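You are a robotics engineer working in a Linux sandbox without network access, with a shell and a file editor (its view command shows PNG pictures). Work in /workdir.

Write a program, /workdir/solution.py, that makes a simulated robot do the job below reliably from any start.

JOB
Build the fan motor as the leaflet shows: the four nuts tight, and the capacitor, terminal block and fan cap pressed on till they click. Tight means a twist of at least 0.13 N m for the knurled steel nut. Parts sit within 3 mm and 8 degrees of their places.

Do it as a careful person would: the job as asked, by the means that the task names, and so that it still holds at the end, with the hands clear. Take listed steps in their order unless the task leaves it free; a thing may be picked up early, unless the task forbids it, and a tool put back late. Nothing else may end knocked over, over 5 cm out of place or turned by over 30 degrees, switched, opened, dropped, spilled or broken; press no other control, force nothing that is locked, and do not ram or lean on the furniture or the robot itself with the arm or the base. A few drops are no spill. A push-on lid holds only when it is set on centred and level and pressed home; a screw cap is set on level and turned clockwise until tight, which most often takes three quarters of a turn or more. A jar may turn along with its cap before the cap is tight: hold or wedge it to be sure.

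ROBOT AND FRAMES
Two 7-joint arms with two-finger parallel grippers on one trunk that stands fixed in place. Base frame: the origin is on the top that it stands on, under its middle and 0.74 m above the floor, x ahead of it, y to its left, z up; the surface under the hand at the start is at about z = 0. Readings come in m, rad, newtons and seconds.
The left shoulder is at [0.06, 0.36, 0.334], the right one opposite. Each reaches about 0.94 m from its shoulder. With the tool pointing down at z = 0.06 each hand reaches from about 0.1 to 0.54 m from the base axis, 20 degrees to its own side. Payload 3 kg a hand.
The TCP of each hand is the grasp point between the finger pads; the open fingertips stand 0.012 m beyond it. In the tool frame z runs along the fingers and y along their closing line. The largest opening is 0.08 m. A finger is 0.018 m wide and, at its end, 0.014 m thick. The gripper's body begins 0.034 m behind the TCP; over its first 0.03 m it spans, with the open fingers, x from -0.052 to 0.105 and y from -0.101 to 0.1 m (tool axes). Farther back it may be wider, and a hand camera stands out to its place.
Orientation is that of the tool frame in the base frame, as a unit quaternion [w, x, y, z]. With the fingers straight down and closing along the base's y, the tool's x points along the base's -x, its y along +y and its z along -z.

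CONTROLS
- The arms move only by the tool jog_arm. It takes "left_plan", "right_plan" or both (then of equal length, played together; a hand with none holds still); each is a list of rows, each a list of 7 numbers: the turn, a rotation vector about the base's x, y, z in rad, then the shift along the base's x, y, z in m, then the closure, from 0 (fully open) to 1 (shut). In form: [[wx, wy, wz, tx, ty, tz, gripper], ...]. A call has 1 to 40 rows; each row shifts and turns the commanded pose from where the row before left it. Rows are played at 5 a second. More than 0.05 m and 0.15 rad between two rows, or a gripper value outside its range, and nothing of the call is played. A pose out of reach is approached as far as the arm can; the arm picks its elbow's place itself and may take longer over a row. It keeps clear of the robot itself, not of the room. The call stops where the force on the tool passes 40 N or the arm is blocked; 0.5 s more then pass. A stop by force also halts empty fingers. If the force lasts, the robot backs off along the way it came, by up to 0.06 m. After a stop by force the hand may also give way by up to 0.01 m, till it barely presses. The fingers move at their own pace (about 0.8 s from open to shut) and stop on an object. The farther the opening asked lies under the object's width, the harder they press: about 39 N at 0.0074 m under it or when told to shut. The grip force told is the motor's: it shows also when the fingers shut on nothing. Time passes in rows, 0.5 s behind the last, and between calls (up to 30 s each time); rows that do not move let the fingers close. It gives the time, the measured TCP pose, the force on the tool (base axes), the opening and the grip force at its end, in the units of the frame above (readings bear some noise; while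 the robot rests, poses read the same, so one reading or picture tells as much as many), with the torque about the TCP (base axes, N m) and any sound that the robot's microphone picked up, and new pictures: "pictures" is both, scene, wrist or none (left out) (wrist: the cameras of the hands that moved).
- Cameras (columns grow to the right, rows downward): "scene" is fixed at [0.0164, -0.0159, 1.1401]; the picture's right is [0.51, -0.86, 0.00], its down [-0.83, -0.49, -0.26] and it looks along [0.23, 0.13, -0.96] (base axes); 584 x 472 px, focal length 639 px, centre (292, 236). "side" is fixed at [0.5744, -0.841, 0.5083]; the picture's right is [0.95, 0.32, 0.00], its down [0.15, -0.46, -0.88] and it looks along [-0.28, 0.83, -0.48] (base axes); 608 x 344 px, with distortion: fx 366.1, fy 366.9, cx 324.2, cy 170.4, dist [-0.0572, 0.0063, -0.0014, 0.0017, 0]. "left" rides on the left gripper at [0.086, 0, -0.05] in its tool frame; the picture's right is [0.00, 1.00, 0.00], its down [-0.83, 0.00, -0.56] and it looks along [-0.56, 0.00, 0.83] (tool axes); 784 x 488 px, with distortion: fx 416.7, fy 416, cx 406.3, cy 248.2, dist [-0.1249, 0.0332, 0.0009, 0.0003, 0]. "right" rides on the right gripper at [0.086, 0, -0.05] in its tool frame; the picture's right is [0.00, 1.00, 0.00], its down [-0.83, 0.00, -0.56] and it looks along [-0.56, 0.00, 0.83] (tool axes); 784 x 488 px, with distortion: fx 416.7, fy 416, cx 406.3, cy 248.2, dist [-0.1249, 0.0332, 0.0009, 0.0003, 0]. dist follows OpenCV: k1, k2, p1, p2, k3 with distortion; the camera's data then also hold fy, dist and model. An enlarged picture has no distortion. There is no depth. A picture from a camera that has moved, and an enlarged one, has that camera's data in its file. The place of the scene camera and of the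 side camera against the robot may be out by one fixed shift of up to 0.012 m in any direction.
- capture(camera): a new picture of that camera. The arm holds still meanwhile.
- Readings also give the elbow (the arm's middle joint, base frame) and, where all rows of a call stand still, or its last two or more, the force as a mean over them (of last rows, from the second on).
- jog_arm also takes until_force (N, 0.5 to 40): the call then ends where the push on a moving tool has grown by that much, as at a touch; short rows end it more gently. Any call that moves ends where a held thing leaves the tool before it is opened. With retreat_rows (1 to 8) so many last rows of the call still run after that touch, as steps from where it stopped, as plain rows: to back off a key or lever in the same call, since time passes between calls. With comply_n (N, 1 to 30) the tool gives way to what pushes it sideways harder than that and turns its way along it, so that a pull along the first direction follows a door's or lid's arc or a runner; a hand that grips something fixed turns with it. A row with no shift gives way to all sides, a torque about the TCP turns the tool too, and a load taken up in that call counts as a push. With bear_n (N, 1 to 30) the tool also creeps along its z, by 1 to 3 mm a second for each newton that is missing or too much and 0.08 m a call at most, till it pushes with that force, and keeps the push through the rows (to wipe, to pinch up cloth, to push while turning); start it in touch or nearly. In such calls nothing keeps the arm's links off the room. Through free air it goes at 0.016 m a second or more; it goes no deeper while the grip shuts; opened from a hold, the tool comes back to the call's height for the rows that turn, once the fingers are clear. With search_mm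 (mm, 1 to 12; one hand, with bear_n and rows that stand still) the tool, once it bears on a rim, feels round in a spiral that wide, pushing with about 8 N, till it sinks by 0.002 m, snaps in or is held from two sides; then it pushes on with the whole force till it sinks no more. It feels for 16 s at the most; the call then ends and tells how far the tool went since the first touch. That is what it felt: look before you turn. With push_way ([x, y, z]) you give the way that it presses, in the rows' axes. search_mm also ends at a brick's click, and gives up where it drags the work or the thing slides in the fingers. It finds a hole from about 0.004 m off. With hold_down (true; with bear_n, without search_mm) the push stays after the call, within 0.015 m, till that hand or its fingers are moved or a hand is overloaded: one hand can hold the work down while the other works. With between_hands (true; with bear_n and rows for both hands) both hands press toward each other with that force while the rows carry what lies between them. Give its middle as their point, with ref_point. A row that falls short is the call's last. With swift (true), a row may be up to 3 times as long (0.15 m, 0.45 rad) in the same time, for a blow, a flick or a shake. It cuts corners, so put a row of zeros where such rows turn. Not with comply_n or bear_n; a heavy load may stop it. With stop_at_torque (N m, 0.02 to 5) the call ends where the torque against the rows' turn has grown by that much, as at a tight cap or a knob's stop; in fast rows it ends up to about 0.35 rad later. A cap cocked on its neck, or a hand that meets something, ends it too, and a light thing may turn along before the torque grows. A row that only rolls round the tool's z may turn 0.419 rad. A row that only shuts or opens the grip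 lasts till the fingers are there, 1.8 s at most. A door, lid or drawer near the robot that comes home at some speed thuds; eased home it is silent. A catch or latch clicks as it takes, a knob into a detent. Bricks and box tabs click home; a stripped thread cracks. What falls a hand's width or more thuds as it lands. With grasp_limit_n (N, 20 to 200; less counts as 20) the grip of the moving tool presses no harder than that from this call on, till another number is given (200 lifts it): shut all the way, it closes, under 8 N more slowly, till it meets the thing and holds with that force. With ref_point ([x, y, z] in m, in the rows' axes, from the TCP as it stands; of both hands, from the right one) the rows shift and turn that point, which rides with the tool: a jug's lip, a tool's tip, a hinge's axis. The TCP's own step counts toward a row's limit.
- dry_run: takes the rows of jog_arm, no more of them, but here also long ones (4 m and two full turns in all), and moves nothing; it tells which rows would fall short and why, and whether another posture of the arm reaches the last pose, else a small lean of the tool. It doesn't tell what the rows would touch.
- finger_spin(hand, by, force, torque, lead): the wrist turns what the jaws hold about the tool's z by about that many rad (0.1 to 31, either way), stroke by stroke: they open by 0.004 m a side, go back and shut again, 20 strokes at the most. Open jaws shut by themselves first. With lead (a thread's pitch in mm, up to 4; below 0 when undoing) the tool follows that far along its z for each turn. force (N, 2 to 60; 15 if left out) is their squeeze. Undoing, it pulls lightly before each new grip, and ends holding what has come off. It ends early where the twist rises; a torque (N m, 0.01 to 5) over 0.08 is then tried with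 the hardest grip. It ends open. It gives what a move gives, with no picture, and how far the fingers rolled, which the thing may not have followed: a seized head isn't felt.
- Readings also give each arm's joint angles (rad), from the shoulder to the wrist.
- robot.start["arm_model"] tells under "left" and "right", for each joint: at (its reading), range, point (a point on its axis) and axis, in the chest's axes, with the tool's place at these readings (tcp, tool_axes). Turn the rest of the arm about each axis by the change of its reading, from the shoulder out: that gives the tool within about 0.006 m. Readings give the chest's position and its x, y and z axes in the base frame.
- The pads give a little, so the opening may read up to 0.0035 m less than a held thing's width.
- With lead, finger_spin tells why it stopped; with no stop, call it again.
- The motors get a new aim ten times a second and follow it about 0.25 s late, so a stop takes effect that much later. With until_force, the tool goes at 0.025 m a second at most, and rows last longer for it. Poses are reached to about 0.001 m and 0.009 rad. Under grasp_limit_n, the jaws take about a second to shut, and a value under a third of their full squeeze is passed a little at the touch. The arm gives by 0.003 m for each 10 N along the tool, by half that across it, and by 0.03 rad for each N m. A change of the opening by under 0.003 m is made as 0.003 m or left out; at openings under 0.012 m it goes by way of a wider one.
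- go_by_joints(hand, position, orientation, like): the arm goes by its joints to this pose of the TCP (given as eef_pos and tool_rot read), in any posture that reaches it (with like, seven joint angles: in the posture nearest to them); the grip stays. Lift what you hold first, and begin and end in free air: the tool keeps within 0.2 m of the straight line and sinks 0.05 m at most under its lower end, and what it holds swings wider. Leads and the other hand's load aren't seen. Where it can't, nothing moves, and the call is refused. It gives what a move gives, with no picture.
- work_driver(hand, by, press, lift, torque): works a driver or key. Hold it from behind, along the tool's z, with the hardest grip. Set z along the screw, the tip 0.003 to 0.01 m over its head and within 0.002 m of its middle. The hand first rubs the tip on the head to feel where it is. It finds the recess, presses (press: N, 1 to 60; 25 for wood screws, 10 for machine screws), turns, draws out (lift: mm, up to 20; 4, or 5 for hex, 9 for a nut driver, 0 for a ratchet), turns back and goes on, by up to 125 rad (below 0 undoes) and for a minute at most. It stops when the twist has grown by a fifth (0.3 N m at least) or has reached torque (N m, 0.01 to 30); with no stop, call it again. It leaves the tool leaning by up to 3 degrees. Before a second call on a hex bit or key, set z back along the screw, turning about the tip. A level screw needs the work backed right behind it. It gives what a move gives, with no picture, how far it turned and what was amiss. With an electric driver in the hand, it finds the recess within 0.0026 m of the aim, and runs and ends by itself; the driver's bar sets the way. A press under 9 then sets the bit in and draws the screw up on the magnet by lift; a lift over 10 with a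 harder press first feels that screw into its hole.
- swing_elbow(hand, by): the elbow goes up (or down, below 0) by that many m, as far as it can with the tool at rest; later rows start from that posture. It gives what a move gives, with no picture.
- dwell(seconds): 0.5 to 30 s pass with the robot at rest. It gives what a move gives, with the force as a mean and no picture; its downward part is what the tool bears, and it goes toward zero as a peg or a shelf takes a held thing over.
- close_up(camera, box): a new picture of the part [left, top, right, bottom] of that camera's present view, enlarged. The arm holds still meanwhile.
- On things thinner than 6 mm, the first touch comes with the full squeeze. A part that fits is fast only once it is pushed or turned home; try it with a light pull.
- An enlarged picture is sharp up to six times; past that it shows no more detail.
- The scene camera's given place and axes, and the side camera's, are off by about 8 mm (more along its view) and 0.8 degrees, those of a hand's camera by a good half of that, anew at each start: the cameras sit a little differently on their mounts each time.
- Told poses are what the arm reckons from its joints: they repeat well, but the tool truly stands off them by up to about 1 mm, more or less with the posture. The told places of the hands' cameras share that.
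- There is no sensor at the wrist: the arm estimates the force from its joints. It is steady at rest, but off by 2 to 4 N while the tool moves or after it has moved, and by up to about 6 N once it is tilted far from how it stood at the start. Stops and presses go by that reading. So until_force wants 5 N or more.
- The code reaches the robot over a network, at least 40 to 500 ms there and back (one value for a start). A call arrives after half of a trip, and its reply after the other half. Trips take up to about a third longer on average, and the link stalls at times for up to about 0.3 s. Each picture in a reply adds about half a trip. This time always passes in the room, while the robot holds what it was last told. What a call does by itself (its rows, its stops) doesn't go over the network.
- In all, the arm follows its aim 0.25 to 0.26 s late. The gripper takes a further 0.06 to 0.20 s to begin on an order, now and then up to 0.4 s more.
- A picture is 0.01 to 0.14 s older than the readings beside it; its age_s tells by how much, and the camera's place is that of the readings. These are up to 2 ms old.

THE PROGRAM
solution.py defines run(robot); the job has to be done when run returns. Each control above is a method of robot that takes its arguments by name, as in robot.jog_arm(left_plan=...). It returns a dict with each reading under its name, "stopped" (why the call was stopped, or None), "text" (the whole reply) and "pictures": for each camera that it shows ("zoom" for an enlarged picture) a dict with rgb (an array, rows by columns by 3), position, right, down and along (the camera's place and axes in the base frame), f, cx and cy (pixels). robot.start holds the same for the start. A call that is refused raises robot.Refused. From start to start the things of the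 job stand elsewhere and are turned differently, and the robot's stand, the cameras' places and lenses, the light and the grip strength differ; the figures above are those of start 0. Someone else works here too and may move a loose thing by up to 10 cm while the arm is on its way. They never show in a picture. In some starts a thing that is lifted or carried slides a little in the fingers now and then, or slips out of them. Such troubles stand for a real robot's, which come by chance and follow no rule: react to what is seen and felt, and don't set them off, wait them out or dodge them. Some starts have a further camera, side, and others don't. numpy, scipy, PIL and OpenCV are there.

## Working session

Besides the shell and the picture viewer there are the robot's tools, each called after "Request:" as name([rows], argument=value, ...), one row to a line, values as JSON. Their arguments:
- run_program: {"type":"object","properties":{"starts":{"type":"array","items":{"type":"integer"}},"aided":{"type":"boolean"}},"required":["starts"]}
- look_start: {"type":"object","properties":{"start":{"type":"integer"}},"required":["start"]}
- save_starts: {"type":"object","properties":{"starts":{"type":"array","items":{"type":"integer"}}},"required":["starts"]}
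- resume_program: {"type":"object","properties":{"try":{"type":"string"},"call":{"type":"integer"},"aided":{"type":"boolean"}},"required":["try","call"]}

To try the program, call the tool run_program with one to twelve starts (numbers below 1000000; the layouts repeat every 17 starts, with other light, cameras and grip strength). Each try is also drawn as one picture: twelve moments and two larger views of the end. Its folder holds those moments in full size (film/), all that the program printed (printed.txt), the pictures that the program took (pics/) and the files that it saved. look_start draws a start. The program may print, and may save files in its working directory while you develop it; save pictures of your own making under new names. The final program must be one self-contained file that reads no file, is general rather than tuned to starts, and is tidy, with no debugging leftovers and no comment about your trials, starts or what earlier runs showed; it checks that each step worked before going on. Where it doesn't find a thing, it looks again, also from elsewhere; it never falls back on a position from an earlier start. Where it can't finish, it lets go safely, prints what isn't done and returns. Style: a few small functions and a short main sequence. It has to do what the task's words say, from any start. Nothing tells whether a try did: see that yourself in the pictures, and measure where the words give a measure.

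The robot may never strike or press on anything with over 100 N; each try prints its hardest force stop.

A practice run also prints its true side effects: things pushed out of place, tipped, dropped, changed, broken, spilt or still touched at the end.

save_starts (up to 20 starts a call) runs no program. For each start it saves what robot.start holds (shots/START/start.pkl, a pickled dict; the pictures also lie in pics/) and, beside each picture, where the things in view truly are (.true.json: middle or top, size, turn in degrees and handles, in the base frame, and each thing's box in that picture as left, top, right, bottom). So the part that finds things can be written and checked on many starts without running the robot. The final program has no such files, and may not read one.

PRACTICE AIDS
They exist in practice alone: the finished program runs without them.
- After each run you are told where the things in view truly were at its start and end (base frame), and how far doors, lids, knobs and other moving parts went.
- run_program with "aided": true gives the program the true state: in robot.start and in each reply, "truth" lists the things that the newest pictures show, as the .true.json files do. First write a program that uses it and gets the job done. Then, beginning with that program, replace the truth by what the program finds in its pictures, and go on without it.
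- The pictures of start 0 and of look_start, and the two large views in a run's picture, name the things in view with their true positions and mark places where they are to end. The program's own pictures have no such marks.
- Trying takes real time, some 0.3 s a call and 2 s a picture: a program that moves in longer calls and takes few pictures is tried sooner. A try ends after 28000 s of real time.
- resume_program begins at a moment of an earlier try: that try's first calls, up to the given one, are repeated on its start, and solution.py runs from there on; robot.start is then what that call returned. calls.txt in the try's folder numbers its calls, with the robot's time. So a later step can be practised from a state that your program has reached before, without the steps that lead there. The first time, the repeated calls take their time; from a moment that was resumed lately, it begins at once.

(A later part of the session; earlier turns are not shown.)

```bash
cd /workdir && cat src/d_see.py src/e_parts.py
```

```text
# ---------------------------------------------------------------- seeing

def ring(radius, z, at=(0, 0)):
    """Points along a level circle, each with its direction."""
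    a = spaced(0, 2 * np.pi, np.clip(1.5 / radius, 0.13, 0.4))[1:]
    return np.c_[at[0] + radius * np.cos(a), at[1] + radius * np.sin(a), z + 0 * a, -np.sin(a), np.cos(a), 0 * a]


def line(start, end):
    way = np.subtract(end, start)
    share = np.linspace(0.1, 0.9, int(np.clip(norm(way) / 1.5, 3, 14)))[:, None]
    return np.c_[start + share * way, 0 * share + way / norm(way)]


def polygon(corners):
    return np.vstack([line(a, b) for a, b in zip(corners, np.roll(corners, -1, axis=0))])


def rectangle(x, y, z):
    return polygon([(x[0], y[0], z), (x[1], y[0], z), (x[1], y[1], z), (x[0], y[1], z)])


def carried(matrix, edges):
    return np.c_[apply(matrix, edges[:, :3]), edges[:, 3:] @ matrix[:3, :3].T]


class Shape:
    """A thing's solids, its sharp edges, and the round solids whose outlines show."""

    def __init__(self, solids, edges, barrels=(), sweep=()):
        self.solids, self.edges, self.barrels, self.own = solids, np.vstack(edges), barrels, [solids]
        self.cloud, self.hull = cloud_of([*solids, *sweep], 4), cloud_of([*solids, *sweep], 25)
        self.height = self.cloud[:, 2].max()
        self.middle = np.array([0, 0, self.height / 2])
        self.radius = norm(self.cloud - self.middle, axis=1).max()

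    def edges_from(self, eye):
        edges = [self.edges]
        for barrel in self.barrels:
            way = eye[:2] - barrel.at
            for side in (1, -1) * int(norm(way) > 1.5 * barrel.outer):
                a = np.arctan2(way[1], way[0]) + side * np.arccos(barrel.outer / norm(way))
                edges.append(line(*[(*barrel.at + barrel.outer * np.array([np.cos(a), np.sin(a)]), z) for z in barrel.z]))
        edges = np.vstack(edges)
        return edges[~hidden(self.solids, edges[:, :3], eye)]


class Assembly:
    """The shape of the base together with the parts that are built onto it."""

    def __init__(self, base, parts):
        self.members = [(inv(base.frame) @ part.frame, part.shape) for part in parts]
        self.own, self.middle, self.radius = [part.shape.solids for part in parts], base.shape.middle, base.shape.radius

    def edges_from(self, eye):
        edges = np.vstack([carried(frame, shape.edges_from(apply(inv(frame), eye))) for frame, shape in self.members])
        for frame, shape in self.members:
            edges = edges[~hidden(shape.solids, apply(inv(frame), edges[:, :3]), apply(inv(frame), eye))]
        return edges


def hidden(solids, points, eye):
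    return np.any([solid.hides(points, eye) for solid in solids], axis=0)


class Picture:
    """An undistorted picture; screens are the (pose, solids) of what may stand in the way."""

    def __init__(self, data, arm, screens):
        self.rgb = cv2.GaussianBlur(data["rgb"].astype(np.float32), (0, 0), 0.7)
        self.focal, self.centre = data["f"], np.array([data["cx"], data["cy"]])
        self.size = np.array(self.rgb.shape[1::-1])
        self.told, self.arm, self.screens, self.fields = camera_pose(data), arm, screens, {}

    @property
    def camera(self):
        return self.told @ self.arm.mount_error

    def project(self, in_camera):
        return in_camera[:, :2] / in_camera[:, 2:] * self.focal + self.centre

    def pixels(self, points):
        return self.project(apply(inv(self.camera), np.atleast_2d(points)))

    def shows(self, pixels, border=3):
        return ((pixels > border) & (pixels < self.size - 1 - border)).all(axis=-1)

    def faces(self, point, border=10):
        ahead = apply(inv(self.camera), point)[2] > 60
        return ahead and self.shows(self.pixels(point), border)[0]

    def place(self, pixel, z):
        """The point at height z that a pixel shows."""
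        eye, way = self.camera[:3, 3], self.camera[:3, :3] @ [*(pixel - self.centre) / self.focal, 1]
        return eye + way * (z - eye[2]) / way[2]

    def unscreened(self, points, own=()):
        eye = self.camera[:3, 3]
        free = np.ones(len(points), bool)
        for frame, solids in self.screens:
            if solids not in own:
                free &= ~hidden(solids, apply(inv(frame), points), apply(inv(frame), eye))
        return free

    def clear_share(self, shape, frame):
        """The share of a shape that is in the picture and not behind other things."""
        points = apply(frame, shape.cloud[::3])
        return np.mean(self.unscreened(points, shape.own) & self.shows(self.pixels(points)))

    def outline(self, shape, frame):
        """The visible edge points of a shape, their pixels and the edges' normals there."""
        edges = shape.edges_from(apply(inv(frame), self.camera[:3, 3]))
        placed = carried(frame, edges)
        pixels = self.pixels(placed[:, :3])
        along = self.pixels(placed[:, :3] + 0.1 * placed[:, 3:]) - pixels
        normals = along[:, ::-1] * [1, -1] / (norm(along, axis=1, keepdims=True) + 1e-9)
        keep = self.unscreened(placed[:, :3], shape.own)
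        return edges[keep, :3], pixels[keep], normals[keep]

    def sample(self, pixels):
        pixels = pixels.astype(np.float32)
        return cv2.remap(self.rgb, pixels[..., 0], pixels[..., 1], cv2.INTER_CUBIC, borderMode=cv2.BORDER_REPLICATE)

    def field(self, shrink):
        """The edges of the shrunken picture as vectors of length up to 1 at twice their normals' angle."""
        if shrink not in self.fields:
            small = cv2.GaussianBlur(self.rgb, (0, 0), 0.6 * shrink)[::shrink, ::shrink]
            down, right = np.gradient(small, axis=(0, 1))
            xx, yy, xy = (right ** 2).sum(axis=2), (down ** 2).sum(axis=2), (right * down).sum(axis=2)
            self.fields[shrink] = np.dstack([xx - yy, 2 * xy]) / (xx + yy + 25)[..., None]
        return self.fields[shrink]

    def match(self, shape, frame, reach):
        """How well a shape's outline fits when it is shifted across the view by up to reach, and where it fits best."""
        middle = apply(inv(self.camera) @ frame, shape.middle)
        _, pixels, normals = self.outline(shape, frame)
        if len(pixels) < 12 or middle[2] < 40:
            return 0.0, frame
        scale = self.focal / middle[2]
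        shrink = int(max(1, round(scale * np.clip(shape.radius / 40, 0.3, 1.2))))
        pixels, span = np.round(pixels / shrink).astype(int), int(np.ceil(reach * scale / shrink))
        corner, field = pixels.min(axis=0), self.field(shrink)
        size = pixels.max(axis=0) - corner + 1
        if size.max() > 2 * max(field.shape):
            return 0.0, frame
        pattern = np.zeros((*size[::-1], 2), np.float32)
        np.add.at(pattern, tuple((pixels - corner).T[::-1]), np.c_[normals ** 2 @ [1, -1], 2 * normals.prod(axis=1)])
        window = cv2.warpAffine(field, np.c_[np.eye(2), span - corner], tuple(map(int, size + 2 * span)), flags=0)
        scores = cv2.GaussianBlur(cv2.matchTemplate(window, pattern, cv2.TM_CCORR), (0, 0), 0.5) / len(pixels)
        step = (np.array(np.unravel_index(scores.argmax(), scores.shape)[::-1]) - span) * shrink / scale
        return float(scores.max()), shift(*self.camera[:3, :2] @ step) @ frame

    def nearest_edges(self, pixels, normals, reach):
        """For each pixel the best edge within reach along its normal, and how far to trust that."""
        offsets = spaced(-np.ceil(reach) - 1, np.ceil(reach) + 1, 0.5)
        across = pixels[:, None] + offsets[:, None] * normals[:, None]
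        profile = sum(self.sample(across + k * (normals[:, ::-1] * [1, -1])[:, None]) for k in (-1.5, 0, 1.5)) / 3
        slope = norm(profile[:, 2:] - profile[:, :-2], axis=2)
        peaks = (slope[:, 1:-1] >= slope[:, 2:]) & (slope[:, 1:-1] > slope[:, :-2])
        merit = peaks * np.sqrt(slope[:, 1:-1]) * np.exp(-0.5 * (offsets[2:-2] / (0.6 * reach)) ** 2)
        best = merit.argmax(axis=1)
        before, peak, after = (slope[np.arange(len(best)), best + k] for k in range(3))
        offset = offsets[best + 2] + 0.25 * (before - after) / np.minimum(before - 2 * peak + after, -1e-6)
        trust = (merit.max(axis=1) > 0) * self.shows(pixels) * np.clip((peak - 2) / 8, 0, 1)
        return pixels + normals * np.where(trust > 0, offset, 0)[:, None], trust


def fit(shape, frame, pictures, doubt, reaches=(8, 5, 3, 2, 2), mount_doubt=None):
    """The pose at which a shape's edges lie best on those in the pictures, and the share found in the last picture.

    doubt tells how far the given pose may be out along and about its own axes (mm, rad). With mount_doubt, the
    camera's mount is corrected too.
    """
    arm, middle = pictures[0].arm, shift(*shape.middle)
    scale, mount = np.r_[doubt, mount_doubt or ()], arm.mount_error

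    def moved(x):
        x = x * scale
        if mount_doubt:
            arm.mount_error = mount @ pose(x[6:9], x[9:])
        return frame @ middle @ pose(x[:3], x[3:6]) @ inv(middle)

    def misses(x, matches):
        placed = moved(x)
        return np.concatenate([((picture.pixels(apply(placed, points)) - found) * normals).sum(axis=1)
                               for picture, points, normals, found, _ in matches])

    x = np.zeros(len(scale))
    for reach in reaches:
        placed = moved(x)
        outlines = [(picture, *picture.outline(shape, placed)) for picture in pictures]
        matches = [(picture, points, normals, *picture.nearest_edges(pixels, normals, reach))
                   for picture, points, pixels, normals in outlines if len(points)]
        if not matches or matches[-1][0] is not pictures[-1]:
            return frame, 0.0
        trust = np.concatenate([match[-1] for match in matches])
        miss = misses(x, matches)
        rates = np.stack([misses(x + step, matches) - miss for step in np.eye(len(x)) * 1e-3], axis=1) / 1e-3
        step = np.zeros(len(x))
        for _ in range(5):
            weight = trust / (1 + ((miss + rates @ step) / (0.3 * reach)) ** 2) / reach ** 2
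            step = -np.linalg.solve(rates.T * weight @ rates + np.eye(len(x)), rates.T @ (weight * miss) + x)
        x = x + step
    picture, _, _, found, trust = matches[-1]
    return moved(x), float(trust @ (abs(misses(x, matches[-1:])) < 1.5) / max(picture.shows(found).sum(), 30))


def locate(shape, frames, pictures, reach, doubt):
    """Searches the last picture round likely poses of a shape, and fits the first and the best finds to all pictures."""
    picture, starts, expected = pictures[-1], frames[:1], apply(frames[0], shape.middle)
    for _, frame in sorted((picture.match(shape, frame, reach) for frame in frames), key=lambda find: -find[0])[:3]:
        middle = apply(frame, shape.middle)
        at_height = picture.place(picture.pixels(middle)[0], expected[2])
        starts.append(shift(*at_height - middle) @ frame if doubt[2] < 1 else frame)
    scale = picture.focal / norm(expected - picture.camera[:3, 3])
    reaches = np.maximum(scale * np.array([1.2, 0.8, 0.5, 0.3, 0.2, 0.1]), 2)
    return max((fit(shape, start, pictures, doubt, reaches) for start in starts), key=lambda trial: trial[1])


# ---------------------------------------------------------------- the parts

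def rings(*sizes, at=(0, 0)):
    return np.vstack([ring(radius, z, at) for radius, z in sizes])


def repeated(edges, count):
    return np.vstack([carried(spin(z=2 * np.pi * k / count), edges) for k in range(count)])


def base_shape():
    studs = [Tube((12, 79), 2.5, at=stud) for stud in STUDS]
    solids = [Box((-89.6, 89.6), (-51.7, 51.7), (0, 11)), Tube((12, 32), 32.7, 29.1, AXIS), Tube((12, 28), 29, 26, AXIS),
              Tube((12, 22), 14.6, 11.8, AXIS), Tube((12, 23.6), 15.9, 13.6, SOCKET),
              Box((48, 76), (-36, -20), (12, 14.8)), Box((53.3, 70.7), (-30.8, -25.2), (15, 22))]
    edges = [rectangle((-89.6, 89.6), (-51.7, 51.7), 10.9), rectangle((-58, -12), (-48.9, -39.9), 12.2),
             rectangle((48, 76), (-36, -20), 14.8), rectangle((53.3, 70.7), (-30.8, -25.2), 22),
             rings((15.9, 23.6), (13.6, 23.6), at=SOCKET),
             rings((14.55, 21.9), (11.85, 21.9), (5.05, 16.8), (32.7, 31.9), (29.1, 31.9), at=AXIS)]
    return Shape(solids + studs + [Tube((79, 82), 1.5, at=stud) for stud in STUDS], edges, studs)


def shield_shape():
    ends = [(48.08, 0), (0, 48.08), (-48.08, 0), (0, -48.08)]
    solids = [Tube((0, 11), 15, 5.4), Tube((11, 17), 14.9, 11.6), Box((-42, 42), (-5, 5), (0, 5)),
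              Box((-5, 5), (-42, 42), (0, 5))] + [Tube((0, 5), 7.3, 3.3, end) for end in ends]
    arm = [line((14, 7.5, 5), (42, 4.9, 5)), line((14, -7.5, 5), (42, -4.9, 5)), rings((7.3, 4.9), (3.4, 4.9), at=ends[0])]
    return Shape(solids, [repeated(np.vstack(arm), 4), rings((14.8, 17), (11.8, 17), (5.4, 9.7))])


def fan_shape():
    corners = [(10.6, -4.8, 3.3), (38.2, -16.6, 3.3), (44.3, -11.9, 3.3), (45.8, 0, 6.8), (44.3, 11.9, 10.3),
               (38.2, 16.6, 10.3), (10.6, 4.8, 10.3)]
    blade = np.vstack([line(a, b) for a, b in zip(corners, corners[1:])])
    hub = Tube((0, 16), 11, 3.1)
    return Shape([hub], [repeated(blade, 5), rings((10.9, 15.9), (3.1, 16), (10.9, 0.1), (3.1, 0))], [hub],
                 sweep=[Tube((3, 11), 45, 11)])


def block_shape():
    x, y = (-13.2, 13.2), (-7.4, 7.4)
    edges = [rectangle(x, y, z) for z in (0, 9, 19.8)] + [line((a, b, 0), (a, b, 20)) for a in x for b in y]
    edges += [ring(2.4, 20, (a, 0)) for a in (-8, 0, 8)] + [rectangle((-9.2, 9.2), (-3.3, 3.3), 0)]
    return Shape([Box(x, y, (0, 19.9))], edges)


def leaflet_shape():
    rows = [line((x, y, 0), (x, y + 100, 0)) for x in (0, 94) for y in (-200, -100, 0, 100)]
    columns = [line((x, y, 0), (x + 87, y, 0)) for x in (7, 94) for y in (-210, -40, 121, 210)]
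    return Shape([Box((0, 300), (-210, 210), (-4, 0))], rows + columns + 2 * [rectangle((12, 79), (-180, -61), 0)])


def turned_shape(barrels, sizes, others=()):
    return Shape([*barrels, *others], [rings(*sizes)], barrels)


AXIS, SOCKET, HEADER, PITCH = (-35, 0), (62, 24), (62, -28), 0.8
STUDS = [(AXIS[0] + x, y) for x, y in ((-34, -34), (34, 34), (-34, 34), (34, -34))]
LEAFLET = leaflet_shape()
STAND = turned_shape([], [(18.3, 24), (15.7, 24), (4.3, 9)], [Tube((0, 25), 18.3, 15.7), Tube((0, 6), 25)])
BEARING = turned_shape([Tube((0, 7), 11, 4.3)], [(r, z) for r in (4.7, 6.2, 9.4, 10.55) for z in (0, 7)])
STATOR = turned_shape([Tube((10, 36.4), 28.9, 15.9)],
                      [(28.8, 36.15), (15.9, 36.3), (28.8, 10.3), (15.1, 10.9), (25.4, 40.2), (17.1, 40.8)],
                      [Tube((0, 10), 24, 18.5), Tube((36.5, 46), 24, 18.5)])
ROTOR = turned_shape([Tube((14.2, 38.7), 14.7), Tube((42, 78.9), 3.9), Tube((78.9, 102), 3), Tube((0, 11), 3.9)],
                     [(13.45, 41.85), (14.7, 38.6), (14.65, 14.1), (3.87, 78.7), (2.1, 103), (13.4, 11)],
                     [Tube((11, 41.75), 13.4), Tube((102, 103), 2)])
SLEEVE = turned_shape([Tube((0.6, 55.4), 6, 2.8)], [(6, 55.4), (2.7, 55.1), (6, 0.5), (2.7, 0.9)],
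                      [Tube((0, 56), 5, 3.8)])
NUT = turned_shape([Tube((4.5, 12.3), 9, 3), Tube((0.3, 4.3), 5.45, 3.2)],
                   [(8.4, 13), (9, 12.3), (2.85, 12.5), (9, 4.4), (5.4, 0.2), (2.85, 0.3)], [Tube((0, 13), 5, 3.2)])
CAP = turned_shape([Tube((0, 12), 8)], [(8, 11.9), (6, 13.9), (8, 8.3), (8, 0.2), (4, 0)], [Tube((12, 14), 6)])
CAPACITOR = turned_shape([Tube((1, 45), 12.5)], [(12.55, 25.6), (12.55, 35.6), (12.5, 0.6), (11.9, 45.7), (10.6, 48.7)],
                         [Tube((0, 49), 11)])
UPRIGHT, LYING, INVERTED = np.eye(4), spin(y=np.pi / 2), spin(y=np.pi)
ASLANT = [spin(y=tilt) for tilt in (0.7, 1.15, 2, 2.6)]


@dataclass(eq=False)
class Kind:
    shape: Shape
    tips: tuple                # the ways it can rest, the usual one first
    grip: float = 0            # height of the tool point when it is held upright
    count: int = 1
    symmetry: int = 0          # how often it looks the same in a turn; 0 if it is round
    facings: tuple = ()        # the ways the hand may face on it, unless any will do
    tint: tuple = (0, 0)       # the shares of it that look red and green


ANY_WAY = (UPRIGHT, LYING, INVERTED)
# In the order in which they are looked for: the hardest to mistake first.
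KINDS = {
    "base": Kind(base_shape(), (UPRIGHT,), symmetry=1),
    "fan": Kind(fan_shape(), (UPRIGHT, INVERTED), 23, symmetry=5),
    "shield": Kind(shield_shape(), (UPRIGHT, INVERTED), 19, symmetry=4, facings=yaws(4, np.pi / 4)),
    "bearing": Kind(BEARING, (UPRIGHT, LYING), 15.5, count=2, tint=(0.35, 0)),
    "stator": Kind(STATOR, (UPRIGHT, LYING), 38, tint=(0.25, 0)),
    "sleeve": Kind(SLEEVE, (UPRIGHT, LYING), 56, count=4),
    "stand": Kind(STAND, (UPRIGHT,)),
    "cap": Kind(CAP, ANY_WAY, 18, tint=(0.9, 0)),
    "block": Kind(block_shape(), (LYING @ spin(z=np.pi / 2), *ANY_WAY), 22, symmetry=2, facings=yaws(2), tint=(0, 0.9)),
    "nut": Kind(NUT, ANY_WAY, 17.5, count=4),
    "capacitor": Kind(CAPACITOR, (LYING, UPRIGHT, INVERTED), 46),
    "rotor": Kind(ROTOR, (UPRIGHT, LYING), 75),
}
```

```bash
cd /workdir && cat src/f_cell.py src/g_find.py
```

```text
# ---------------------------------------------------------------- the work place

class Part:
    def __init__(self, name, frame):
        self.name, self.kind, self.shape, self.frame = name, KINDS[name], KINDS[name].shape, frame
        self.built = name == "base"
        self.in_hand, self.upward, self.attempts = None, UP, 0

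    @property
    def middle(self):
        return apply(self.frame, self.shape.middle)

    @property
    def cloud(self):
        return apply(self.frame, self.shape.cloud)

    def face(self, direction):
        """Of the part's own directions in which it has a face or its round side, the nearest one."""
        if abs(direction[2]) > 0.7:
            return np.sign(direction[2]) * UP
        across = direction * [1, 1, 0]
        if self.name == "block":
            across *= abs(across) == abs(across).max()
        return across / norm(across)

    def stand(self, upward):
        """Takes it that one of the part's own directions points straight up."""
        self.frame = about(self.middle, swing(self.frame[:3, :3] @ upward, UP)) @ self.frame


def unfold(robot):
    """Brings both hands in front of their shoulders, clear of the shelf."""
    plans = {}
    for side, shoulder in SHOULDER.items():
        step = np.array([350, shoulder[1], 250]) / 1000 - robot.start[f"{side}_eef_pos"]
        plans[f"{side}_plan"] = [[0, 0, 0, *map(float, step / 14), 0]] * 14 + [[0] * 7] * 3
    return robot.jog_arm(**plans, pictures="wrist")


class Cell:
    """The robot and what is known about the things round it."""

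    def __init__(self, robot):
        self.robot, self.room, self.unseen = robot, room_cloud(), Box((0, 650), (-650, 700), (110, 110)).cloud(15)
        self.parts, self.lost, self.mistaken, self.flat, self.placed, self.done = [], [], [], [], {}, []
        reply = unfold(robot)
        self.arms, self.at_work = [Arm(self, side, reply) for side in SHOULDER], None

    def named(self, name):
        return [part for part in self.parts if part.name == name]

    @property
    def base(self):
        return self.named("base")[0]

    def standing(self, but=None):
        return [part for part in self.parts if part is not but and part.in_hand is None]

    def obstacles(self, but=None):
        return np.vstack([self.room, self.unseen] + [part.cloud for part in self.standing(but)])

    def call_on(self, arm):
        """Gives the table to one arm."""
        if self.at_work is not arm:
            arm.other.rest()
            self.at_work = arm

    def arms_for(self, place):
        return sorted(self.arms, key=lambda arm: abs(norm((place - SHOULDER[arm.side])[:2]) - 430))

    def lose(self, part):
        self.lost.append(part)
        if not part.built:
            self.parts.remove(part)

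    def move_base(self, frame):
        change = frame @ inv(self.base.frame)
        for part in self.parts:
            if part.built:
                part.frame = change @ part.frame


def look(arm, centre, radius):
    """An enlarged picture of what lies within a radius of a point."""
    lens, cell = arm.lens, arm.cell
    seen = apply(inv(arm.tool @ arm.told_mount @ arm.mount_error), centre)
    corners = seen + [[-1.6 * radius, -radius, 0], [1.6 * radius, radius, 0]]
    corners[:, :2] = np.clip(corners[:, :2] / seen[2], -1.2, 1.2) * seen[2]
    matrix = np.array([[lens["f"], 0, lens["cx"]], [0, lens["fy"], lens["cy"]], [0, 0, 1]])
    pixels = cv2.projectPoints(corners, np.zeros(3), np.zeros(3), matrix, np.array(lens["dist"]))[0].reshape(2, 2)
    size = np.array(lens["rgb"].shape[1::-1])
    half = np.clip((pixels[1] - pixels[0]) / 2, size / 12, size / 2)
    middle = np.clip(pixels.mean(axis=0), half, size - half)
    data = cell.robot.close_up(camera=arm.side, box=[int(v) for v in (*middle - half, *middle + half)])["pictures"]["zoom"]
    arm.tool = camera_pose(data) @ inv(arm.told_mount)
    screens = [(arm.tool, fingers(arm.gap))] + [(part.frame, part.shape.solids) for part in cell.standing()
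                                                if norm(part.middle - centre) < radius + 120]
    if arm.load:
        screens.append((arm.tool @ arm.load.in_hand, arm.load.shape.solids))
    return Picture(data, arm, screens)


def view_pose(arm, centre, yaw, pitch, distance):
    turned = spin(z=yaw) @ spin(y=pitch) @ DOWN
    return shift(*centre - apply(turned @ arm.told_mount, [0, 0, distance])) @ turned


def view(arm, centre, radius=500, distance=350, yaw=0.0, pitch=0.6, aside=0.0):
    """A list of one picture of a point from about the given side, or an empty one if the arm cannot get there."""
    bearing, mirror = np.arctan2(*(centre - SHOULDER[arm.side])[1::-1]), SENSE[arm.side][0]
    changes = itertools.product((0, -0.4, 0.4), (0, 0.15, -0.15, 0.3, -0.3), (0, 30, -30), (0, -50, 50, -100, 100))
    try:
        arm.cell.call_on(arm)
        arm.reach([(2 * abs(turn) + 3 * abs(tip) + abs(back) / 60 + abs(step) / 40,
                    [view_pose(arm, centre, bearing + mirror * (yaw + turn), pitch + tip, distance + back)
                     @ shift(y=mirror * (aside + step))]) for turn, tip, back, step in changes])
    except Trouble:
        return []
    return [look(arm, centre, radius)]


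def rough_mount(arm, pictures, back):
    """Shifts the camera and the base till they agree, the camera being set back so far: (score, mount error, base)."""
    arm.mount_error, frame, shape = shift(z=-back), arm.cell.base.frame, arm.cell.base.shape
    for reach in (25, 15, 8):
        scores, frames = zip(*[picture.match(shape, frame, reach) for picture in pictures])
        steps = [(found - frame)[:3, 3] for found in frames]
        askew = np.mean([step @ picture.camera[:3, :3] for step, picture in zip(steps, pictures)], axis=0)
        arm.mount_error = arm.mount_error @ shift(*-askew)
        steps = [step - picture.camera[:3, :3] @ askew for step, picture in zip(steps, pictures)]
        frame = shift(*np.mean(steps, axis=0)[:2]) @ frame
    return sum(scores), arm.mount_error, level(frame, 0)


def calibrate(arm):
    """Finds how the camera sits on the hand from several views of the base."""
    base, pictures = arm.cell.base, []
    for yaw, pitch, aside in ((0, 0.6, 100), (0, 0.6, -100), (-0.9, 0, 0), (1.1, 0, 0), (3.0, 0, 0)):
        pictures += view(arm, base.middle - 15 * UP, 80, 250, yaw, pitch, aside)
    trials = [rough_mount(arm, pictures, back) for back in range(-24, 25, 6) if len(pictures) >= 3]
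    for _, arm.mount_error, frame in sorted(trials, key=lambda trial: -trial[0])[:3]:
        frame, _ = fit(base.shape, frame, pictures, (3, 3, 1, 0.003, 0.003, 0.02), (16, 12, 8, 5, 3, 2, 2),
                       (4, 4, 6, 0.012, 0.012, 0.012))
        if min(fit(base.shape, frame, [picture], (0.1,) * 3 + (0.001,) * 3, (2,))[1] for picture in pictures) > 0.55:
            arm.cell.move_base(frame)
            arm.calibrated = True
            return
    arm.mount_error = np.eye(4)


# ---------------------------------------------------------------- finding the parts

# The side from which the camera looks, and the places that the left arm shows it; mirrored for the right arm.
TOURS = [(0, [(430, 60), (430, 400), (200, 440), (190, 110)]), (0.9, [(520, 380), (330, 500), (90, 500), (130, 60), (340, 0)]),
         (-0.9, [(430, 60), (480, 450), (250, 330), (150, 160)])]


def seeds(picture):
    """(strength, pixel) of the places at which edges run in many directions, as they do on small things."""
    field = picture.field(2) * norm(picture.field(2), axis=2, keepdims=True)
    mix = cv2.GaussianBlur(norm(field, axis=2), (0, 0), 3) - norm(cv2.GaussianBlur(field, (0, 0), 3), axis=2)
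    peaks = (mix == cv2.dilate(mix, np.ones((11, 11)))) & (mix > 0.25)
    return zip(mix[peaks], 2.0 * np.argwhere(peaks)[:, ::-1])


def unexplained(cell, pictures):
    """(picture, pixel) of the seeds on the table that no known thing accounts for, the strongest first."""
    known, found = cKDTree(np.vstack([cell.room] + [part.cloud for part in cell.standing()])), []
    for picture in pictures:
        for strength, pixel in seeds(picture):
            ray = np.linspace(picture.place(pixel, 3), picture.place(pixel, 200), 70)
            if (picture.shows(pixel, 12) and -40 < ray[0, 0] < 700 and abs(ray[0, 1]) < 720
                    and picture.unscreened(ray[0] + ring(2, 0)[:, :3]).all()
                    and known.query(ray, distance_upper_bound=6)[0].min() > 6):
                found.append((strength, picture, pixel))
    return [seed[1:] for seed in sorted(found, key=lambda seed: -seed[0])]


def tint(picture, pixels):
    red, green, blue = picture.sample(pixels[None])[0].T
    return np.array([np.mean(0.72 * red > np.maximum(green, blue)), np.mean(0.8 * green > np.maximum(red, blue))])


def likeness(picture, kind, frame):
    """How much the picture looks like a part in a pose, in outline and colour."""
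    score = picture.match(kind.shape, frame, 1)[0] * min(picture.clear_share(kind.shape, frame) / 0.6, 1)
    colours = tint(picture, picture.pixels(apply(frame, kind.shape.cloud[::3])))
    return score - 0.5 * max(norm(colours - kind.tint) - 0.15, 0)


def rests(kind, tips, anchor):
    """Poses in which a part may rest on the table or on a mat, with its anchor over the origin."""
    frames = []
    for tip in tips:
        symmetry = kind.symmetry if abs(tip[2, 2]) > 0.99 else 1
        count = int(1.1 * kind.shape.radius + 20)
        frames += [turn @ tip @ shift(*-anchor) for turn in yaws(count)[:count // symmetry + 1 if symmetry else 1]]
    return [shift(z=3 - apply(frame, kind.shape.hull)[:, 2].min()) @ frame for frame in frames]


def cross_check(picture, pictures, kind, frame):
    """Fits a pose seen in one picture to all that show the place, and tells how well the best two bear it out."""
    middle = apply(frame, kind.shape.middle)
    views = [other for other in pictures if other is not picture and other.arm.calibrated and other.faces(middle)
             and other.unscreened(middle[None]).all()] + [picture]
    frame, _ = fit(kind.shape, frame, views, (4, 4, 4, 0.06, 0.06, 0.06), (5, 3, 2, 2))
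    scores = sorted(likeness(other, kind, frame) for other in views)
    lowest = apply(frame, kind.shape.hull)[:, 2].min()
    return np.mean(([scores[0] - 0.2] + scores)[-2:]) - max(-4 - lowest, lowest - 17, 0) / 30, frame


def distinct(found, shape):
    """Of (score, pose) finds the best one at each place, the best first."""
    kept = []
    for score, frame in sorted(found, key=lambda find: -find[0]):
        if all(norm(apply(frame - other, shape.middle)) > 14 for _, other in kept):
            kept.append((score, frame))
    return kept


def candidates(cell, name, pictures, tips, wanted):
    """(score, pose) of what look like parts of a kind that are not known yet, the likeliest first."""
    kind, found = KINDS[name], []
    tried = [place for mistaken, place in cell.mistaken if mistaken == name]
    anchor = np.array([*AXIS, 20.0]) if name == "base" else kind.shape.middle
    frames, reach = rests(kind, tips, anchor), np.clip(0.8 * kind.shape.radius, 10, 26)
    for picture, pixel in unexplained(cell, pictures):
        place = picture.place(pixel, apply(frames[0], anchor)[2])
        colours = tint(picture, pixel + ring(5, 0)[:, :2])
        if any(norm(place - other) < 10 for other in tried) or (np.subtract(kind.tint, colours) > 0.75).any():
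            continue
        tried.append(place)
        starts = [shift(*picture.place(pixel, apply(frame, anchor)[2])[:2]) @ frame for frame in frames]
        (score, frame), start = max(((picture.match(kind.shape, start, reach), start) for start in starts),
                                    key=lambda trial: trial[0][0])
        seen = apply(frame, anchor)
        for raised in (0, 10) if score > 0.27 else ():
            place = picture.place(picture.pixels(seen)[0], apply(start, anchor)[2] + raised)
            found = distinct(found + [cross_check(picture, pictures, kind, shift(*place - seen) @ frame)], kind.shape)
        if sum(score > (0.55 if kind.shape.radius > 55 else 0.75) for score, _ in found) >= wanted:
            break
    return [find for find in found if find[0] > 0.35]


def variants(part, picture):
    """(handicap, poses) of a part: as it is known, tipped a little, resting in any of its ways, and leaning."""
    def sighted(frames):
        pixel = picture.pixels(part.middle)[0]
        return [shift(*picture.place(pixel, frame[2] @ [*part.shape.middle, 1])[:2]) @ frame for frame in frames]

    yield 0, [about(part.middle, spin(z=yaw)) @ part.frame for yaw in (0, 0.1, -0.1, 0.2, -0.2)]
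    yield 0.03, [about(part.middle, yaw @ spin(x=tilt) @ yaw.T) @ part.frame for tilt in (0.2, 0.45) for yaw in yaws(8)]
    for handicap, tips in ((0.04, part.kind.tips), (0.08, ASLANT if part.kind.symmetry in (0, 2) else ())):
        for tip in tips:
            frames = sighted(rests(part.kind, [tip], part.shape.middle))
            yield from ((handicap, frames[first:first + 12]) for first in range(0, len(frames), 12))


def recognise(part, picture):
    """Finds a part in an enlarged picture of its place, and tells whether it is there."""
    best, best_frame = 0, None
    for handicap, frames in variants(part, picture):
        frame, score = locate(part.shape, frames, [picture], 12, (3, 3, 3, 0.15, 0.15, 0.15))
        score += likeness(picture, part.kind, frame) - handicap
        best, best_frame = (score, frame) if score > best else (best, best_frame)
        if best > 1.55:
            break
    if best > 1.0:
        part.frame = best_frame
    return best > 1.0


def confirmed(cell, part):
    """Whether a closer look bears a doubtful find out."""
    for arm in cell.arms_for(part.middle):
        for picture in view(arm, part.middle, part.shape.radius + 15, 270, pitch=0.15):
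            if recognise(part, picture):
                return True
            cell.mistaken.append((part.name, part.middle))
            return False
    return False


def missing(cell):
    return [name for name, kind in KINDS.items() if len(cell.named(name)) < kind.count]


def add_parts(cell, names, pictures):
    """Adds the parts that the pictures show: first those that rest in the usual way, then any."""
    for usual, name in itertools.product((True, False), names):
        kind = KINDS[name]
        wanted, tips = kind.count - len(cell.named(name)), kind.tips[:1] if usual else kind.tips[1:]
        for score, frame in candidates(cell, name, pictures, tips, wanted)[:wanted + 1] if wanted and tips else ():
            part = Part(name, frame)
            if name in missing(cell) and (score > 0.62 or part.built or confirmed(cell, part)):
                cell.parts.append(part)
                for picture in pictures:
                    picture.screens.append((part.frame, kind.shape.solids))


def find_leaflet(pictures):
    frames = [shift(x, y, 6) @ spin(z=yaw) @ spin(y=np.radians(-60))
              for x in range(450, 551, 25) for y in range(-150, 151, 25) for yaw in (-0.03, 0, 0.03)]
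    score, frame = max((picture.match(LEAFLET, frame, 16) for picture in pictures for frame in frames
                        if picture.faces(frame[:3, 3], 100)), key=lambda trial: trial[0], default=(0, None))
    return frame if score > 0.45 else None


def flat_spots(pictures):
    """Places in front of the robot round which some picture shows no edge at all."""
    disc = np.vstack([ring(radius, 0)[:, :3] for radius in range(2, 40, 3)])
    spots = []
    for place in itertools.product(range(130, 461, 15), range(-330, 331, 15), [3]):
        for picture in pictures:
            pixels = picture.pixels(disc + place) if picture.faces(place, 50) else None
            if pixels is not None and picture.shows(pixels).all():
                columns, rows = (pixels / 2).astype(int).T
                if norm(picture.field(2)[rows, columns], axis=1).max() < 0.7:
                    spots.append(place)
                    break
    return np.reshape(spots, (-1, 3))


def tour(cell, yaw, places):
    """Pictures of the whole table."""
    return [picture for arm in sorted(cell.arms, key=lambda arm: arm is not cell.at_work) for x, y in places
            for picture in view(arm, np.array([x, -SENSE[arm.side][0] * y, 0.0]), yaw=yaw)]


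def calibrate_on_base(cell, pictures):
    """Finds the base and calibrates both cameras on it; forgets the base again if that fails."""
    add_parts(cell, ["base"], pictures)
    for arm in sorted(cell.arms, key=lambda arm: arm is not cell.at_work):
        if cell.parts and not arm.calibrated:
            calibrate(arm)
            if not arm.calibrated:
                cell.parts.clear()


def survey(cell):
    """Tours the table till the leaflet, the base and all parts are found."""
    pictures = []
    for yaw, places in TOURS:
        latest = tour(cell, yaw, places)
        pictures += latest
        if not cell.parts:
            cell.room = room_cloud(find_leaflet(pictures))
            calibrate_on_base(cell, latest)
        if cell.parts:
            add_parts(cell, missing(cell), pictures)
        if set(missing(cell)) <= {"stand"}:
            cell.flat, cell.unseen = flat_spots(pictures), np.zeros((0, 3))
            return
    raise Trouble(f"not found: {', '.join(missing(cell))}")


def locate_base(cell, pictures, reach, swivel):
    """Finds the base with all that is built onto it, up to a reach and a swivel away; tells whether it was seen."""
    base = cell.base
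    shape = Assembly(base, [part for part in cell.parts if part.built])
    frames = [about(base.middle, spin(z=yaw)) @ level(base.frame, 0) for yaw in [0, *spaced(-swivel, swivel, 0.02)]]
    frame, score = locate(shape, frames, pictures, reach, (reach / 30 + 0.8,) * 2 + (0.4, 0.002, 0.002, 0.015))
    if score > 0.3:
        cell.move_base(frame)
    return score > 0.3


def find_again(cell, part):
    """Looks for a thing that has gone from its place: first round that place, then all over the table."""
    place, pictures = part.middle * [1, 1, 0], []
    arms = [cell.at_work] if cell.at_work.load else cell.arms_for(place)
    nearby = (view(arm, place, yaw=yaw) for arm in arms for yaw in (0, 0.9, -0.9))
    for latest in itertools.chain(nearby, (tour(cell, *way) for way in TOURS if not cell.at_work.load)):
        pictures += latest
        if part.built:
            if any(locate_base(cell, [picture], 120, 0.8) for picture in latest):
                return
        elif latest:
            add_parts(cell, [part.name], pictures)
            if part.name not in missing(cell):
                return
    raise Trouble(f"the {part.name} was not found again")
```

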